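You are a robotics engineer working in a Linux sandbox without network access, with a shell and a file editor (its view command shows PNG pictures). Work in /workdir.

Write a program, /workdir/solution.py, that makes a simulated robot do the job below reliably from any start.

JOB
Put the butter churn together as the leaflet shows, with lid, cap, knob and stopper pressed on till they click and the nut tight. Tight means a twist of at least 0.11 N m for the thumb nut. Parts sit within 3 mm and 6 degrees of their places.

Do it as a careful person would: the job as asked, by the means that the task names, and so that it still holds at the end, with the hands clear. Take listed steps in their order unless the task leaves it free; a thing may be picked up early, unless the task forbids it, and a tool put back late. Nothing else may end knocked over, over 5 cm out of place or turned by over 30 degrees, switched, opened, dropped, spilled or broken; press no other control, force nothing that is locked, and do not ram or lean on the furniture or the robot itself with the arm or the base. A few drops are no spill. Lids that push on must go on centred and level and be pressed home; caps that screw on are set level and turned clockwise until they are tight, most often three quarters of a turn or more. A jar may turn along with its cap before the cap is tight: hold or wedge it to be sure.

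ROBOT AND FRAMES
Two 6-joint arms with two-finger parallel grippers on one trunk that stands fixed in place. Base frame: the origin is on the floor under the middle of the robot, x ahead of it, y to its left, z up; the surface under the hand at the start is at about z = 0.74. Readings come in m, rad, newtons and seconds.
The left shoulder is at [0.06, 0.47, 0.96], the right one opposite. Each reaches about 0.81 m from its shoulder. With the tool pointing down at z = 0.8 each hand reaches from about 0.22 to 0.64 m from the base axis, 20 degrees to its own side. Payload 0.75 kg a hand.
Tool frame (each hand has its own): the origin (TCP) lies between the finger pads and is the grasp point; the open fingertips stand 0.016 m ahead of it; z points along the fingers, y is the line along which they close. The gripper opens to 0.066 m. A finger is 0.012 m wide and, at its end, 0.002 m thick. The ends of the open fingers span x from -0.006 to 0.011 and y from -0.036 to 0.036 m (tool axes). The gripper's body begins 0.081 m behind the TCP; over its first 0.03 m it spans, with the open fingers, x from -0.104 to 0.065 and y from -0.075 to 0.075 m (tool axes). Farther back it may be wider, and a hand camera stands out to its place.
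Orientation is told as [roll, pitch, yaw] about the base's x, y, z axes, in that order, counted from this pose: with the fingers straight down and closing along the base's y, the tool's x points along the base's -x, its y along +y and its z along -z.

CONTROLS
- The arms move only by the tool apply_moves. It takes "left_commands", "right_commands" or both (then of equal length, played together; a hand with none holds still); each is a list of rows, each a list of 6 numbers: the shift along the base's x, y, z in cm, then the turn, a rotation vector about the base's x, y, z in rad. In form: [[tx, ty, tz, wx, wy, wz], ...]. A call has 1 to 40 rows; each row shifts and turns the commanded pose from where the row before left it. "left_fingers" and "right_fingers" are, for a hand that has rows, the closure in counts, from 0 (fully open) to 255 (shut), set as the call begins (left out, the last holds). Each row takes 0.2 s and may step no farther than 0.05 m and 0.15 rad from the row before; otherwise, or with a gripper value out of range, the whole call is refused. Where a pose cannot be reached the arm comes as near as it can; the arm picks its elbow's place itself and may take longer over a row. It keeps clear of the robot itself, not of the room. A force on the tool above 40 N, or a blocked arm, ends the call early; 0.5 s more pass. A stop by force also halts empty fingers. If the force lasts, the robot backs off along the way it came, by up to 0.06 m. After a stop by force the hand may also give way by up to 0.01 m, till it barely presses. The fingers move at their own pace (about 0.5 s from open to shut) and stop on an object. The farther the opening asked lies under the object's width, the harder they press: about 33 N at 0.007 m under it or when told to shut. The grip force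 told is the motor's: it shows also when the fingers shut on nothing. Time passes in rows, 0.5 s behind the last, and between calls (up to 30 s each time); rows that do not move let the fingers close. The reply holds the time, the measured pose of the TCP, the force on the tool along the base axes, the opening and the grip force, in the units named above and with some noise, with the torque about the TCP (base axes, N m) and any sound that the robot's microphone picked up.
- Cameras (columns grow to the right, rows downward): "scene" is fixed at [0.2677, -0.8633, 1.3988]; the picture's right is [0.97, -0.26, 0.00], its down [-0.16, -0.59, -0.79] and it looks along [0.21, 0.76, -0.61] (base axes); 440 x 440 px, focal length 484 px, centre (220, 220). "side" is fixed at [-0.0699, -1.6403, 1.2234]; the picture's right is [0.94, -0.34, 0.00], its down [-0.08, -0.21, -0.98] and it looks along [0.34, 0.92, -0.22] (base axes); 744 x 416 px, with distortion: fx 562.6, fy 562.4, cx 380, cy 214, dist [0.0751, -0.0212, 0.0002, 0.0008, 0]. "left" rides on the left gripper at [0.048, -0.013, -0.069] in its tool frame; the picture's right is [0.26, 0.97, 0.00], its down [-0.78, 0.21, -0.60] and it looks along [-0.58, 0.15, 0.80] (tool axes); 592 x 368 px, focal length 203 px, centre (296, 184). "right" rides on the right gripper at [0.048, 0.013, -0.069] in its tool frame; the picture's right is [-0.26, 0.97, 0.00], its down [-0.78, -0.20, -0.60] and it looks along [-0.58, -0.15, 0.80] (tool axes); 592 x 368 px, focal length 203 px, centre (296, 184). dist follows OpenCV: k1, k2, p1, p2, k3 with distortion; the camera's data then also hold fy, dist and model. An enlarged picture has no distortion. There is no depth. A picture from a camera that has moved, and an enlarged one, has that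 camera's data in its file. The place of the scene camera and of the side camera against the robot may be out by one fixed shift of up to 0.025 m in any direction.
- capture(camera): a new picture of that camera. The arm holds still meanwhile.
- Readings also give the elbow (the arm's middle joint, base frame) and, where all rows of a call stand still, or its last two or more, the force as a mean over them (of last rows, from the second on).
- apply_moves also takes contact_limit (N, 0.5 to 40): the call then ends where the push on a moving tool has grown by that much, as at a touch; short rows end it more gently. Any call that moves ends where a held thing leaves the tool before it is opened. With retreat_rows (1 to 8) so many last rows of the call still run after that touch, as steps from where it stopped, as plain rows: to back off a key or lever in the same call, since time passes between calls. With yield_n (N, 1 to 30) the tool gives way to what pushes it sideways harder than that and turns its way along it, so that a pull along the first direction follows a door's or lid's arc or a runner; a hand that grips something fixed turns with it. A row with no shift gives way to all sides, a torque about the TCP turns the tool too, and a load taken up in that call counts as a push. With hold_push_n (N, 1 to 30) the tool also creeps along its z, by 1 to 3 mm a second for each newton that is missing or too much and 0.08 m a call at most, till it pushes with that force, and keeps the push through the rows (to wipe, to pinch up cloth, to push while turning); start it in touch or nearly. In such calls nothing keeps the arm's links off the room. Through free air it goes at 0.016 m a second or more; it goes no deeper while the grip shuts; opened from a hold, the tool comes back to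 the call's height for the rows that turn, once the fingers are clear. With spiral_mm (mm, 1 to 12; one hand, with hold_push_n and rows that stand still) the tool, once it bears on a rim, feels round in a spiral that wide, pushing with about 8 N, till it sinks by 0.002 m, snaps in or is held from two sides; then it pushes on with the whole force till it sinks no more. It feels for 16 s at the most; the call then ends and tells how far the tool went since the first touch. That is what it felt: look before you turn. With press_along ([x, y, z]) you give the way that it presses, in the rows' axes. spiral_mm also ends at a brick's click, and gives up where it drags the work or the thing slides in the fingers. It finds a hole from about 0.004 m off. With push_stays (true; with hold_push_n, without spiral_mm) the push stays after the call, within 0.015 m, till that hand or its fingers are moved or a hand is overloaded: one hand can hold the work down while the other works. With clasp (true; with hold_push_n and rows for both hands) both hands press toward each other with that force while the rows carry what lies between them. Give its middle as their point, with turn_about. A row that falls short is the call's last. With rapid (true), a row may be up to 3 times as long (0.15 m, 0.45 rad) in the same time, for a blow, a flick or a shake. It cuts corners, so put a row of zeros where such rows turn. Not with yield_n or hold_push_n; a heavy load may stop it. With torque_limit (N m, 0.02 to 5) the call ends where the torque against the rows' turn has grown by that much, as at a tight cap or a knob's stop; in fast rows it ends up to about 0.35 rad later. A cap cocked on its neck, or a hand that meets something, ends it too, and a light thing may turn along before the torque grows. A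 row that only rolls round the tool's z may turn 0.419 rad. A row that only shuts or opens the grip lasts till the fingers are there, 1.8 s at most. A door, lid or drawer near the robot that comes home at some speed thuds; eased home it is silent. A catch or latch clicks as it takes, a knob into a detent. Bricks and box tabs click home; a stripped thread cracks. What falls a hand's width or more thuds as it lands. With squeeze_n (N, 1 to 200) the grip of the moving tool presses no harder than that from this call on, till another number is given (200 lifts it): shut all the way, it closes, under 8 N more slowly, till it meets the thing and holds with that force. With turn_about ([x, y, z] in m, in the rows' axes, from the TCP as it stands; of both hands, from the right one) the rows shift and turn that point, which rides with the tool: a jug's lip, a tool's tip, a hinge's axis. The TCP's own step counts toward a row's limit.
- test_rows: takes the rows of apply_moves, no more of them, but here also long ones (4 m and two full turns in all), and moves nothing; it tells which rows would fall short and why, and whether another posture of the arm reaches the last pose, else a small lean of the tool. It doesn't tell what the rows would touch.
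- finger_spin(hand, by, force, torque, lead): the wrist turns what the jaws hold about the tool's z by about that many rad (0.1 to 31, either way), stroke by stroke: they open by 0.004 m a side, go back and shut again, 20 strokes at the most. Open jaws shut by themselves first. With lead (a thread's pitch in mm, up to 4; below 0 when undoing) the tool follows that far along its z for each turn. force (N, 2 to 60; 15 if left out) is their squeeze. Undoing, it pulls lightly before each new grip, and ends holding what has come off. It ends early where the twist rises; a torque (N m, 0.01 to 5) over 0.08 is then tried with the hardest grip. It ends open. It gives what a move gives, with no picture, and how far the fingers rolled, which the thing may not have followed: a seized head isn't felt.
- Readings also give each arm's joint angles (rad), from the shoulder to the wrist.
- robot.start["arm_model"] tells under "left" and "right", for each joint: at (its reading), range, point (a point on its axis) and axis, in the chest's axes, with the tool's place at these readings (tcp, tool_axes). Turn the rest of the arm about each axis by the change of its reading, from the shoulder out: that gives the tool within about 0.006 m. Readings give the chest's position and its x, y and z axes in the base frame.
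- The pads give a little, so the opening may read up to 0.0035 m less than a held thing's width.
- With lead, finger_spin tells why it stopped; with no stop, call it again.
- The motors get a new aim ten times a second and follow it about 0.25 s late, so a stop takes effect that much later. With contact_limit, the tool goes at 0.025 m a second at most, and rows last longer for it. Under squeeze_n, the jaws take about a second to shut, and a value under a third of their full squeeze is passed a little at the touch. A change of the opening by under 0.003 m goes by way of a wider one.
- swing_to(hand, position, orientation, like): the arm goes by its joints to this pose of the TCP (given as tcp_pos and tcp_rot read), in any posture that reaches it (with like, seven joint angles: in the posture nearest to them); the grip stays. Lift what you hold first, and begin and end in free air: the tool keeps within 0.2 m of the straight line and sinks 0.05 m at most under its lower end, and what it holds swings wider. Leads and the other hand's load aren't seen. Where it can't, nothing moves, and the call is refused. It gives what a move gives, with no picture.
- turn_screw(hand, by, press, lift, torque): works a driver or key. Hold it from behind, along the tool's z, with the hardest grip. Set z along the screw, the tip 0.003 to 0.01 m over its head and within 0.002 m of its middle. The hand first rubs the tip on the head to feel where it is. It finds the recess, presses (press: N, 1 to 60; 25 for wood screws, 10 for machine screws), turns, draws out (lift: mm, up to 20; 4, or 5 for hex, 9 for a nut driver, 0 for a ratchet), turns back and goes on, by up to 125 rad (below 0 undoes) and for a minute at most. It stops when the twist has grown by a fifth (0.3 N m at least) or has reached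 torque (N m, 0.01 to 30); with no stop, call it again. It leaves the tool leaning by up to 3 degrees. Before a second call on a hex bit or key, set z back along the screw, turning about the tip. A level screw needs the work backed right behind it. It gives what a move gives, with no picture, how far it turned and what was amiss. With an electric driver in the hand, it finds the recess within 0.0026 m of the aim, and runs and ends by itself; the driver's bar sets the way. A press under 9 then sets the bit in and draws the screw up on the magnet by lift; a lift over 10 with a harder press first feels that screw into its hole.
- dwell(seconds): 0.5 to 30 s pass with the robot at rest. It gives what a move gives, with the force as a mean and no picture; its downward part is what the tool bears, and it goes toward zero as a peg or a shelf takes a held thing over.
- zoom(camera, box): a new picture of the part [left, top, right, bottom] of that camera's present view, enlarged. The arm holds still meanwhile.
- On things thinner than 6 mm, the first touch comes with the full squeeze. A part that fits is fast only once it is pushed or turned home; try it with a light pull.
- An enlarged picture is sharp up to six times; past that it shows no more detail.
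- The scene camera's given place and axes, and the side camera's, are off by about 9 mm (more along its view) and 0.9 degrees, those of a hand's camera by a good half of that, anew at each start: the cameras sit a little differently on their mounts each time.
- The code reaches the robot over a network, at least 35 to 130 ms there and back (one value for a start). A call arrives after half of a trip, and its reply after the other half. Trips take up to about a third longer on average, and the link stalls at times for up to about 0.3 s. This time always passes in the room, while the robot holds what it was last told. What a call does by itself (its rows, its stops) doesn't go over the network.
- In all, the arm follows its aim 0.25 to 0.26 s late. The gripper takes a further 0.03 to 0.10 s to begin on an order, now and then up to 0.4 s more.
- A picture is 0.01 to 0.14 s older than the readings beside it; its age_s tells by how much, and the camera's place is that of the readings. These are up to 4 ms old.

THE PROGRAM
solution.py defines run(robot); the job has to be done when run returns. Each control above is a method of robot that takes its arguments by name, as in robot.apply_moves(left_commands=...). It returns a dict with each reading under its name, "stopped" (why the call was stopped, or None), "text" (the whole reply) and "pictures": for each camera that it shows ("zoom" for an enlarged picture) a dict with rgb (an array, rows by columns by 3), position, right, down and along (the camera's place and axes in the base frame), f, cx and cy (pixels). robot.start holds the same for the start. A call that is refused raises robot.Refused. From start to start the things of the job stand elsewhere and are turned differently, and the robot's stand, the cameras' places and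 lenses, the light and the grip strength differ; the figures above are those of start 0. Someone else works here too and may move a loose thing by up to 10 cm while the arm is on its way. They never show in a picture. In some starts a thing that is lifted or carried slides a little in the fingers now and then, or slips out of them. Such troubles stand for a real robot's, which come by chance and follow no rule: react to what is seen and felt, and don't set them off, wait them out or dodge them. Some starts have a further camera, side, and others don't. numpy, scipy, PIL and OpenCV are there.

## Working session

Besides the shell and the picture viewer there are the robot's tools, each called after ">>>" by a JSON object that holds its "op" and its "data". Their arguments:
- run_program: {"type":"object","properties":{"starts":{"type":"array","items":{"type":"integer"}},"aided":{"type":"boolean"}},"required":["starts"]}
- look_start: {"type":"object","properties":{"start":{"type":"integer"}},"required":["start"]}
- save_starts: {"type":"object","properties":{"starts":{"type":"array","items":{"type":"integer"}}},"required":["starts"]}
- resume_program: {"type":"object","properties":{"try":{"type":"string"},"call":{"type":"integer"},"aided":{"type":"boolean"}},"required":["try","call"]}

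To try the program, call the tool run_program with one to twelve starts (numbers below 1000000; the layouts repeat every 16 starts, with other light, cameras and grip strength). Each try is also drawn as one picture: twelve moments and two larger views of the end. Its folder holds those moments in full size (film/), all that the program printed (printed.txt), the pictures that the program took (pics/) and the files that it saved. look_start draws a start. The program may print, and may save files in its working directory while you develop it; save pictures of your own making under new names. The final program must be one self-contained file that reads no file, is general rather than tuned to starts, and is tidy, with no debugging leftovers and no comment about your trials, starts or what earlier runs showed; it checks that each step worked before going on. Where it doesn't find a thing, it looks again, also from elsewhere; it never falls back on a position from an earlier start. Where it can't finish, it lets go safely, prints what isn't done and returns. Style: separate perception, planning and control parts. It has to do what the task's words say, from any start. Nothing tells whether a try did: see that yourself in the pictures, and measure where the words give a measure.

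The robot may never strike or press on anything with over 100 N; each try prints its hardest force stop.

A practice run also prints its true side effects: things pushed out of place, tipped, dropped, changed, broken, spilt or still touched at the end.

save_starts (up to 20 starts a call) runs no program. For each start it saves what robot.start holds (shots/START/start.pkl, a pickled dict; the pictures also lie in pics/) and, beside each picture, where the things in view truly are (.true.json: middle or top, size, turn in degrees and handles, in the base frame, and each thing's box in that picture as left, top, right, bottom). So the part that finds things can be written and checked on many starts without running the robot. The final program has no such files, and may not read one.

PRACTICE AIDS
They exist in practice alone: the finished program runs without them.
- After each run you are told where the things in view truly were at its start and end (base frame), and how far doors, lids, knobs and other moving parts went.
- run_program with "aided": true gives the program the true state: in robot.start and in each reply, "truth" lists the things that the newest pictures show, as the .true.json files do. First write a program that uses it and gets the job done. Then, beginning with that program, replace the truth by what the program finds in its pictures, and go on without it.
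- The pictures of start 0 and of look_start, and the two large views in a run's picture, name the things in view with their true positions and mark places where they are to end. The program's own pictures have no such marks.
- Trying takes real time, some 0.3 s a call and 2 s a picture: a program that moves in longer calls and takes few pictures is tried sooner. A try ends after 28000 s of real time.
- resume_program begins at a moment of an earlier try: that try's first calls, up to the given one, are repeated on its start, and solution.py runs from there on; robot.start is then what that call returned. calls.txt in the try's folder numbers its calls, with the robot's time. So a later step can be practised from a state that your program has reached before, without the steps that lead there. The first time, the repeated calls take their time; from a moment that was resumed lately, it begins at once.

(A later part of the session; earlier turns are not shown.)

>>> {"op": "run_program", "data": {"starts": [1,2,4,6,7,8,9,10,11,13,14,15], "aided": true}}

```text
start 1: the program ran to its end; ended at 184 s after 110 calls; force stops 11, the hardest at 40 N; side effects: churn base is still touched; picture: runs/040_start1/film.png
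truly, at the start (base frame, m): churn jar middle [0.62, -0.094, 0.805], turned -51.0 degrees; churn paddle middle [0.465, -0.033, 0.814], turned 102.0 degrees; small gear middle [0.471, -0.328, 0.753], turned 141.0 degrees; crank wheel middle [0.661, -0.487, 0.771], turned -104.0 degrees; churn lid middle [0.44, 0.326, 0.777], turned 58.0 degrees; shaft cap middle [0.607, -0.574, 0.754], turned 29.0 degrees; thumb nut middle [0.42, -0.29, 0.751], turned -47.0 degrees; crank knob middle [0.658, -0.207, 0.756], turned 104.0 degrees; filler stopper middle [0.642, -0.347, 0.759], turned 122.0 degrees; parts board middle [0.536, 0.21, 0.753], turned -92.0 degrees
truly, at the end (base frame, m): churn jar middle [0.505, -0.154, 0.87], turned -76.0 degrees; churn paddle middle [0.465, -0.033, 0.814], turned 102.0 degrees; small gear middle [0.471, -0.328, 0.753], turned 141.0 degrees; crank wheel middle [0.661, -0.487, 0.771], turned -104.0 degrees; churn lid middle [0.44, 0.326, 0.777], turned 58.0 degrees; shaft cap middle [0.607, -0.574, 0.754], turned 29.0 degrees; thumb nut middle [0.42, -0.29, 0.751], turned -47.0 degrees; crank knob middle [0.658, -0.207, 0.756], turned 104.0 degrees; filler stopper middle [0.642, -0.347, 0.759], turned 122.0 degrees; leaflet middle [0.813, -0.051, 0.873], turned -91.0 degrees; parts board middle [0.536, 0.21, 0.753], turned -92.0 degrees; parts board middle [0.555, -0.455, 0.744], turned -93.0 degrees; red tape gun middle [0.441, 0.777, 0.769], turned 10.0 degrees
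while drawing back: stopped in row 4 (right hand): the force on the tool passed its limit at 40 N (the readings are from after the stop); the commanded pose is now the measured one
stopped: stopped in row 3 (right hand): the force on the tool passed its limit at 40 N (the readings are from after the stop); the commanded pose is now the measured one
not done: jar, paddle, lid, gear, cap, wheel, nut, knob, stopper

start 2: the program ran to its end; ended at 1015 s after 566 calls; force stops 0; side effects: none; picture: runs/040_start2/film.png
truly, at the start (base frame, m): churn jar middle [0.478, -0.152, 0.805], turned 96.0 degrees; churn paddle middle [0.625, -0.029, 0.814], turned 91.0 degrees; small gear middle [0.569, -0.163, 0.745], turned 171.0 degrees; crank wheel middle [0.631, -0.504, 0.771], turned -131.0 degrees; churn lid middle [0.492, 0.31, 0.777], turned 45.0 degrees; shaft cap middle [0.527, -0.529, 0.754], turned 119.0 degrees; thumb nut middle [0.484, -0.46, 0.754], turned -9.0 degrees; crank knob middle [0.788, -0.417, 0.756], turned -24.0 degrees; filler stopper middle [0.42, -0.397, 0.759], turned -57.0 degrees; parts board middle [0.557, -0.481, 0.744], turned -84.0 degrees; parts board middle [0.534, 0.222, 0.753], turned -106.0 degrees
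truly, at the end (base frame, m): churn jar middle [0.265, 0.001, 0.805], turned 134.0 degrees; churn paddle middle [0.265, 0.001, 0.822], turned -163.0 degrees; small gear middle [0.265, 0.001, 0.883], turned -165.0 degrees; crank wheel middle [0.239, -0.012, 0.902], turned -41.0 degrees; churn lid middle [0.265, 0.001, 0.892], turned -175.0 degrees; shaft cap middle [0.265, 0.001, 0.895], turned -177.0 degrees; thumb nut middle [0.227, -0.002, 0.916], turned -68.0 degrees; crank knob middle [0.266, -0.035, 0.924], turned -128.0 degrees; filler stopper middle [0.299, 0.004, 0.89], turned -22.0 degrees; parts board middle [0.557, -0.481, 0.744], turned -84.0 degrees; red tape gun middle [0.441, 0.777, 0.769], turned 10.0 degrees
the churn is put together

start 4: the program ran to its end; ended at 345 s after 162 calls; force stops 0; side effects: none; picture: runs/040_start4/film.png
truly, at the start (base frame, m): churn jar middle [0.438, -0.094, 0.805], turned 179.0 degrees; churn paddle middle [0.615, 0.005, 0.814], turned 43.0 degrees; small gear middle [0.587, -0.335, 0.753], turned -98.0 degrees; crank wheel middle [0.742, -0.347, 0.763], turned -171.0 degrees; churn lid middle [0.48, 0.356, 0.777], turned -36.0 degrees; shaft cap middle [0.566, -0.117, 0.746], turned -109.0 degrees; thumb nut middle [0.409, -0.221, 0.754], turned 61.0 degrees; crank knob middle [0.622, -0.123, 0.756], turned -123.0 degrees; filler stopper middle [0.452, -0.373, 0.759], turned -175.0 degrees; parts board middle [0.539, -0.356, 0.744], turned -98.0 degrees; parts board middle [0.556, 0.277, 0.753], turned -94.0 degrees
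truly, at the end (base frame, m): churn jar middle [0.28, -0.006, 0.805], turned -164.0 degrees; churn paddle middle [0.374, -0.303, 0.775], turned -46.0 degrees; small gear middle [0.587, -0.335, 0.753], turned -98.0 degrees; crank wheel middle [0.742, -0.347, 0.763], turned -171.0 degrees; churn lid middle [0.48, 0.356, 0.777], turned -36.0 degrees; shaft cap middle [0.566, -0.117, 0.746], turned -109.0 degrees; thumb nut middle [0.409, -0.221, 0.754], turned 61.0 degrees; crank knob middle [0.622, -0.123, 0.756], turned -123.0 degrees; filler stopper middle [0.452, -0.373, 0.759], turned -175.0 degrees; parts board middle [0.539, -0.356, 0.744], turned -98.0 degrees; parts board middle [0.556, 0.277, 0.753], turned -94.0 degrees
stopped: the jar is not where it was
not done: paddle, lid, gear, cap, wheel, nut, knob, stopper

start 6: the program ran to its end; ended at 176 s after 103 calls; force stops 10, the hardest at 40 N; side effects: churn base is still touched; picture: runs/040_start6/film.png
truly, at the start (base frame, m): churn jar middle [0.572, -0.01, 0.805], turned -92.0 degrees; churn paddle middle [0.587, 0.163, 0.822], turned -116.0 degrees; small gear middle [0.462, 0.017, 0.745], turned 86.0 degrees; crank wheel middle [0.537, -0.386, 0.771], turned -161.0 degrees; churn lid middle [0.512, 0.284, 0.777], turned 75.0 degrees; shaft cap middle [0.368, -0.457, 0.746], turned -175.0 degrees; thumb nut middle [0.541, -0.165, 0.754], turned 0.0 degrees; crank knob middle [0.504, -0.128, 0.756], turned 160.0 degrees; filler stopper middle [0.622, -0.417, 0.759], turned -58.0 degrees; parts board middle [0.572, -0.287, 0.744], turned -90.0 degrees; parts board middle [0.56, 0.298, 0.753], turned -90.0 degrees
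truly, at the end (base frame, m): churn jar middle [0.499, -0.053, 0.941], turned -73.0 degrees; churn paddle middle [0.587, 0.163, 0.822], turned -116.0 degrees; small gear middle [0.462, 0.017, 0.745], turned 86.0 degrees; crank wheel middle [0.537, -0.386, 0.771], turned -161.0 degrees; churn lid middle [0.512, 0.284, 0.777], turned 75.0 degrees; shaft cap middle [0.368, -0.457, 0.746], turned -175.0 degrees; thumb nut middle [0.541, -0.165, 0.754], turned 0.0 degrees; crank knob middle [0.504, -0.128, 0.756], turned 160.0 degrees; filler stopper middle [0.622, -0.417, 0.759], turned -58.0 degrees; parts board middle [0.572, -0.287, 0.744], turned -90.0 degrees; leaflet middle [0.822, 0.018, 0.873], turned -90.0 degrees; parts board middle [0.56, 0.298, 0.753], turned -90.0 degrees
stopped: stopped in row 12 (right hand): the force on the tool passed its limit at 40 N (the readings are from after the stop); the commanded pose is now the measured one
not done: jar, paddle, lid, gear, cap, wheel, nut, knob, stopper

start 7: the program ran to its end; ended at 223 s after 135 calls; force stops 11, the hardest at 40 N; side effects: churn base is still touched; picture: runs/040_start7/film.png
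truly, at the start (base frame, m): churn jar middle [0.607, 0.099, 0.805], turned 126.0 degrees; churn paddle middle [0.53, 0.265, 0.822], turned -121.0 degrees; small gear middle [0.545, -0.136, 0.753], turned 2.0 degrees; crank wheel middle [0.646, -0.333, 0.771], turned 23.0 degrees; churn lid middle [0.653, 0.424, 0.777], turned -90.0 degrees; shaft cap middle [0.385, -0.019, 0.746], turned 31.0 degrees; thumb nut middle [0.532, -0.304, 0.754], turned 154.0 degrees; crank knob middle [0.435, -0.094, 0.764], turned -74.0 degrees; filler stopper middle [0.572, -0.385, 0.752], turned -3.0 degrees; parts board middle [0.536, -0.225, 0.744], turned -78.0 degrees
truly, at the end (base frame, m): churn jar middle [0.49, 0.093, 0.874], turned 98.0 degrees; churn paddle middle [0.53, 0.265, 0.822], turned -121.0 degrees; small gear middle [0.545, -0.136, 0.753], turned 2.0 degrees; crank wheel middle [0.646, -0.333, 0.771], turned 23.0 degrees; churn lid middle [0.653, 0.424, 0.777], turned -90.0 degrees; shaft cap middle [0.3, -0.244, 0.746], turned 17.0 degrees; thumb nut middle [0.532, -0.304, 0.754], turned 154.0 degrees; crank knob middle [0.435, -0.094, 0.764], turned -74.0 degrees; filler stopper middle [0.572, -0.385, 0.752], turned -3.0 degrees; leaflet middle [0.832, 0.091, 0.873], turned -91.0 degrees; parts board middle [0.572, 0.373, 0.753], turned -90.0 degrees; parts board middle [0.536, -0.225, 0.744], turned -78.0 degrees; checked cloth middle [0.387, -0.745, 0.754]
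stopped: stopped in row 9 (left hand): the force on the tool passed its limit at 40 N (the readings are from after the stop); the commanded pose is now the measured one
while drawing back: stopped in row 2 (left hand): the force on the tool passed its limit at 40 N (the readings are from after the stop); the commanded pose is now the measured one
not done: jar, paddle, lid, gear, cap, wheel, nut, knob, stopper

start 8: the program ran to its end; ended at 1047 s after 605 calls; force stops 0; side effects: none; picture: runs/040_start8/film.png
truly, at the start (base frame, m): churn jar middle [0.429, 0.103, 0.805], turned -63.0 degrees; churn paddle middle [0.57, 0.241, 0.822], turned -3.0 degrees; small gear middle [0.557, -0.203, 0.753], turned 137.0 degrees; crank wheel middle [0.746, -0.21, 0.766], turned 42.0 degrees; churn lid middle [0.601, 0.376, 0.777], turned 110.0 degrees; shaft cap middle [0.532, -0.272, 0.754], turned -166.0 degrees; thumb nut middle [0.451, -0.297, 0.754], turned 45.0 degrees; crank knob middle [0.563, 0.079, 0.756], turned -148.0 degrees; filler stopper middle [0.59, -0.355, 0.759], turned 17.0 degrees; parts board middle [0.572, -0.237, 0.744], turned -90.0 degrees; parts board middle [0.566, 0.354, 0.753], turned -89.0 degrees
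truly, at the end (base frame, m): churn jar middle [0.264, -0.011, 0.805], turned -95.0 degrees; churn paddle middle [0.264, -0.011, 0.822], turned -40.0 degrees; small gear middle [0.264, -0.011, 0.883], turned 140.0 degrees; crank wheel middle [0.236, -0.024, 0.901], turned -47.0 degrees; churn lid middle [0.264, -0.011, 0.891], turned -177.0 degrees; shaft cap middle [0.264, -0.011, 0.895], turned -135.0 degrees; thumb nut middle [0.226, -0.013, 0.915], turned 167.0 degrees; crank knob middle [0.26, -0.05, 0.924], turned -101.0 degrees; filler stopper middle [0.298, -0.01, 0.889], turned 50.0 degrees; checked cloth middle [0.387, -0.745, 0.754]; parts board middle [0.566, 0.355, 0.753], turned -89.0 degrees
the churn is put together

start 9: the program ran to its end; ended at 1197 s after 688 calls; force stops 1, the hardest at 40 N; side effects: none; picture: runs/040_start9/film.png
truly, at the start (base frame, m): churn jar middle [0.491, 0.114, 0.805], turned -38.0 degrees; churn paddle middle [0.59, 0.279, 0.822], turned -155.0 degrees; small gear middle [0.679, 0.17, 0.745], turned 120.0 degrees; crank wheel middle [0.612, -0.336, 0.771], turned -129.0 degrees; churn lid middle [0.604, 0.442, 0.777], turned -37.0 degrees; shaft cap middle [0.399, -0.016, 0.746], turned -150.0 degrees; thumb nut middle [0.609, -0.211, 0.754], turned -110.0 degrees; crank knob middle [0.527, -0.217, 0.764], turned -120.0 degrees; filler stopper middle [0.41, -0.309, 0.759], turned -4.0 degrees; parts board middle [0.551, -0.234, 0.744], turned -92.0 degrees
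truly, at the end (base frame, m): churn jar middle [0.264, -0.001, 0.805], turned -70.0 degrees; churn paddle middle [0.264, -0.001, 0.822], turned 165.0 degrees; small gear middle [0.264, -0.002, 0.883], turned -100.0 degrees; crank wheel middle [0.235, -0.014, 0.901], turned -53.0 degrees; churn lid middle [0.264, -0.001, 0.891], turned -179.0 degrees; shaft cap middle [0.264, -0.002, 0.895], turned -142.0 degrees; thumb nut middle [0.226, -0.002, 0.915], turned 174.0 degrees; crank knob middle [0.256, -0.042, 0.923], turned -93.0 degrees; filler stopper middle [0.298, 0.0, 0.889], turned 15.0 degrees; parts board middle [0.539, 0.406, 0.753], turned -99.0 degrees; checked cloth middle [0.387, -0.745, 0.754]
while drawing back: stopped in row 2 (left hand): the held thing left the tool; the commanded pose is now the measured one
the churn is put together

start 10: the program ran to its end; ended at 820 s after 498 calls; force stops 4, the hardest at 40 N; side effects: none; picture: runs/040_start10/film.png
truly, at the start (base frame, m): churn jar middle [0.5, 0.012, 0.805], turned -163.0 degrees; churn paddle middle [0.663, -0.073, 0.814], turned 122.0 degrees; small gear middle [0.611, -0.354, 0.753], turned -53.0 degrees; crank wheel middle [0.451, -0.476, 0.771], turned 164.0 degrees; churn lid middle [0.496, 0.22, 0.777], turned 105.0 degrees; shaft cap middle [0.732, -0.41, 0.754], turned -107.0 degrees; thumb nut middle [0.578, -0.217, 0.754], turned 12.0 degrees; crank knob middle [0.518, -0.222, 0.764], turned 87.0 degrees; filler stopper middle [0.552, -0.408, 0.759], turned 166.0 degrees; parts board middle [0.609, -0.363, 0.744], turned -94.0 degrees
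truly, at the end (base frame, m): churn jar middle [0.276, -0.004, 0.805], turned 177.0 degrees; churn paddle middle [0.276, -0.004, 0.822], turned -163.0 degrees; small gear middle [0.277, -0.004, 0.883], turned -72.0 degrees; crank wheel middle [0.244, -0.019, 0.902], turned -64.0 degrees; churn lid middle [0.276, -0.005, 0.892], turned -178.0 degrees; shaft cap middle [0.277, -0.004, 0.895], turned 130.0 degrees; thumb nut middle [0.259, -0.012, 0.908], turned -58.0 degrees; crank knob middle [0.518, -0.222, 0.764], turned 87.0 degrees; filler stopper middle [0.552, -0.408, 0.759], turned 166.0 degrees; parts board middle [0.609, -0.363, 0.744], turned -94.0 degrees
stopped: the nut is not where it was
not done: nut, knob, stopper

start 11: the program ran to its end; ended at 1013 s after 586 calls; force stops 0; side effects: none; picture: runs/040_start11/film.png
truly, at the start (base frame, m): churn jar middle [0.397, -0.079, 0.805], turned -15.0 degrees; churn paddle middle [0.447, 0.072, 0.814], turned -37.0 degrees; small gear middle [0.639, -0.443, 0.753], turned -93.0 degrees; crank wheel middle [0.539, -0.476, 0.771], turned 8.0 degrees; churn lid middle [0.415, 0.362, 0.777], turned 139.0 degrees; shaft cap middle [0.567, -0.303, 0.754], turned -68.0 degrees; thumb nut middle [0.426, -0.357, 0.754], turned 32.0 degrees; crank knob middle [0.561, 0.085, 0.756], turned 167.0 degrees; filler stopper middle [0.733, -0.383, 0.752], turned -144.0 degrees; parts board middle [0.572, -0.337, 0.744], turned -90.0 degrees; parts board middle [0.537, 0.3, 0.753], turned -91.0 degrees
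truly, at the end (base frame, m): churn jar middle [0.269, 0.0, 0.805], turned 11.0 degrees; churn paddle middle [0.269, 0.0, 0.822], turned -56.0 degrees; small gear middle [0.269, 0.0, 0.883], turned -56.0 degrees; crank wheel middle [0.239, 0.011, 0.901], turned 57.0 degrees; churn lid middle [0.269, 0.0, 0.891], turned -177.0 degrees; shaft cap middle [0.269, 0.0, 0.895], turned -33.0 degrees; thumb nut middle [0.231, -0.002, 0.915], turned -21.0 degrees; crank knob middle [0.259, 0.04, 0.924], turned -36.0 degrees; filler stopper middle [0.303, 0.002, 0.889], turned 81.0 degrees; parts board middle [0.537, 0.3, 0.753], turned -91.0 degrees; parts board middle [0.571, -0.337, 0.744], turned -90.0 degrees
the churn is put together

start 13: the program ran to its end; ended at 165 s after 110 calls; force stops 8, the hardest at 40 N; side effects: churn base is still touched; picture: runs/040_start13/film.png
truly, at the start (base frame, m): churn jar middle [0.517, 0.015, 0.805], turned -95.0 degrees; churn paddle middle [0.618, 0.369, 0.822], turned 123.0 degrees; small gear middle [0.439, -0.256, 0.753], turned 36.0 degrees; crank wheel middle [0.452, -0.473, 0.771], turned -33.0 degrees; churn lid middle [0.475, 0.239, 0.777], turned 83.0 degrees; shaft cap middle [0.529, -0.081, 0.746], turned -43.0 degrees; thumb nut middle [0.58, -0.419, 0.754], turned -176.0 degrees; crank knob middle [0.423, -0.119, 0.756], turned 2.0 degrees; filler stopper middle [0.687, -0.209, 0.759], turned 23.0 degrees; parts board middle [0.555, 0.296, 0.753], turned -86.0 degrees
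truly, at the end (base frame, m): churn jar middle [0.434, 0.072, 0.968], turned -111.0 degrees; churn paddle middle [0.618, 0.369, 0.822], turned 123.0 degrees; small gear middle [0.439, -0.256, 0.753], turned 36.0 degrees; crank wheel middle [0.452, -0.473, 0.771], turned -33.0 degrees; churn lid middle [0.475, 0.239, 0.777], turned 83.0 degrees; shaft cap middle [0.529, -0.081, 0.746], turned -43.0 degrees; thumb nut middle [0.58, -0.419, 0.754], turned -176.0 degrees; crank knob middle [0.423, -0.119, 0.756], turned 2.0 degrees; filler stopper middle [0.687, -0.209, 0.759], turned 23.0 degrees; parts board middle [0.555, 0.296, 0.753], turned -86.0 degrees; parts board middle [0.572, -0.337, 0.744], turned -90.0 degrees; leaflet middle [0.826, -0.02, 0.873], turned -89.0 degrees
stopped: stopped in row 5 (left hand): the arm was blocked; the commanded pose is now the measured one
not done: jar, paddle, lid, gear, cap, wheel, nut, knob, stopper

start 14: the program ran to its end; ended at 164 s after 97 calls; force stops 10, the hardest at 40 N; side effects: churn base is still touched; picture: runs/040_start14/film.png
truly, at the start (base frame, m): churn jar middle [0.587, 0.033, 0.805], turned -116.0 degrees; churn paddle middle [0.436, 0.137, 0.814], turned 115.0 degrees; small gear middle [0.466, -0.046, 0.745], turned -100.0 degrees; crank wheel middle [0.508, -0.397, 0.769], turned 3.0 degrees; churn lid middle [0.414, 0.425, 0.777], turned -89.0 degrees; shaft cap middle [0.639, -0.147, 0.754], turned 75.0 degrees; thumb nut middle [0.513, -0.152, 0.754], turned 10.0 degrees; crank knob middle [0.595, -0.105, 0.764], turned 34.0 degrees; filler stopper middle [0.621, -0.314, 0.759], turned -110.0 degrees; parts board middle [0.572, -0.237, 0.744],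 turned -90.0 degrees; parts board middle [0.545, 0.395, 0.753], turned -87.0 degrees
truly, at the end (base frame, m): churn jar middle [0.48, 0.035, 0.927], turned -118.0 degrees; churn paddle middle [0.436, 0.137, 0.814], turned 115.0 degrees; small gear middle [0.466, -0.046, 0.745], turned -100.0 degrees; crank wheel middle [0.508, -0.397, 0.769], turned 3.0 degrees; churn lid middle [0.414, 0.425, 0.777], turned -89.0 degrees; shaft cap middle [0.639, -0.147, 0.754], turned 75.0 degrees; thumb nut middle [0.513, -0.152, 0.754], turned 10.0 degrees; crank knob middle [0.595, -0.105, 0.764], turned 34.0 degrees; filler stopper middle [0.621, -0.314, 0.759], turned -110.0 degrees; leaflet middle [0.822, 0.068, 0.873], turned -90.0 degrees; parts board middle [0.572, -0.237, 0.744], turned -90.0 degrees; parts board middle [0.545, 0.395, 0.753], turned -87.0 degrees; checked cloth middle [0.387, -0.745, 0.754]
stopped: stopped in row 3 (left hand): the force on the tool passed its limit at 40 N (the readings are from after the stop); the commanded pose is now the measured one
not done: jar, paddle, lid, gear, cap, wheel, nut, knob, stopper

start 15: the program ran to its end; ended at 174 s after 107 calls; force stops 10, the hardest at 40 N; side effects: churn base is still touched; picture: runs/040_start15/film.png
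truly, at the start (base frame, m): churn jar middle [0.622, 0.053, 0.805], turned -4.0 degrees; churn paddle middle [0.486, 0.102, 0.814], turned -89.0 degrees; small gear middle [0.415, -0.082, 0.751], turned -159.0 degrees; crank wheel middle [0.589, -0.339, 0.771], turned 152.0 degrees; churn lid middle [0.541, 0.465, 0.777], turned -119.0 degrees; shaft cap middle [0.471, -0.218, 0.754], turned -38.0 degrees; thumb nut middle [0.498, -0.375, 0.754], turned 17.0 degrees; crank knob middle [0.599, -0.165, 0.764], turned 171.0 degrees; filler stopper middle [0.416, -0.38, 0.759], turned 54.0 degrees; parts board middle [0.554, -0.24, 0.744], turned -94.0 degrees
truly, at the end (base frame, m): churn jar middle [0.518, 0.129, 0.948], turned -10.0 degrees; churn paddle middle [0.548, 0.008, 0.771], turned -133.0 degrees; small gear middle [0.415, -0.082, 0.751], turned -159.0 degrees; crank wheel middle [0.589, -0.339, 0.771], turned 152.0 degrees; churn lid middle [0.541, 0.465, 0.777], turned -119.0 degrees; shaft cap middle [0.471, -0.218, 0.754], turned -38.0 degrees; thumb nut middle [0.498, -0.375, 0.754], turned 17.0 degrees; crank knob middle [0.599, -0.165, 0.764], turned 171.0 degrees; filler stopper middle [0.416, -0.38, 0.759], turned 54.0 degrees; leaflet middle [0.831, 0.078, 0.873], turned -90.0 degrees; parts board middle [0.531, 0.419, 0.753], turned -71.0 degrees; checked cloth middle [0.387, -0.745, 0.754]
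stopped: stopped in row 9 (left hand): the force on the tool passed its limit at 40 N (the readings are from after the stop); the commanded pose is now the measured one
not done: jar, paddle, lid, gear, cap, wheel, nut, knob, stopper
```

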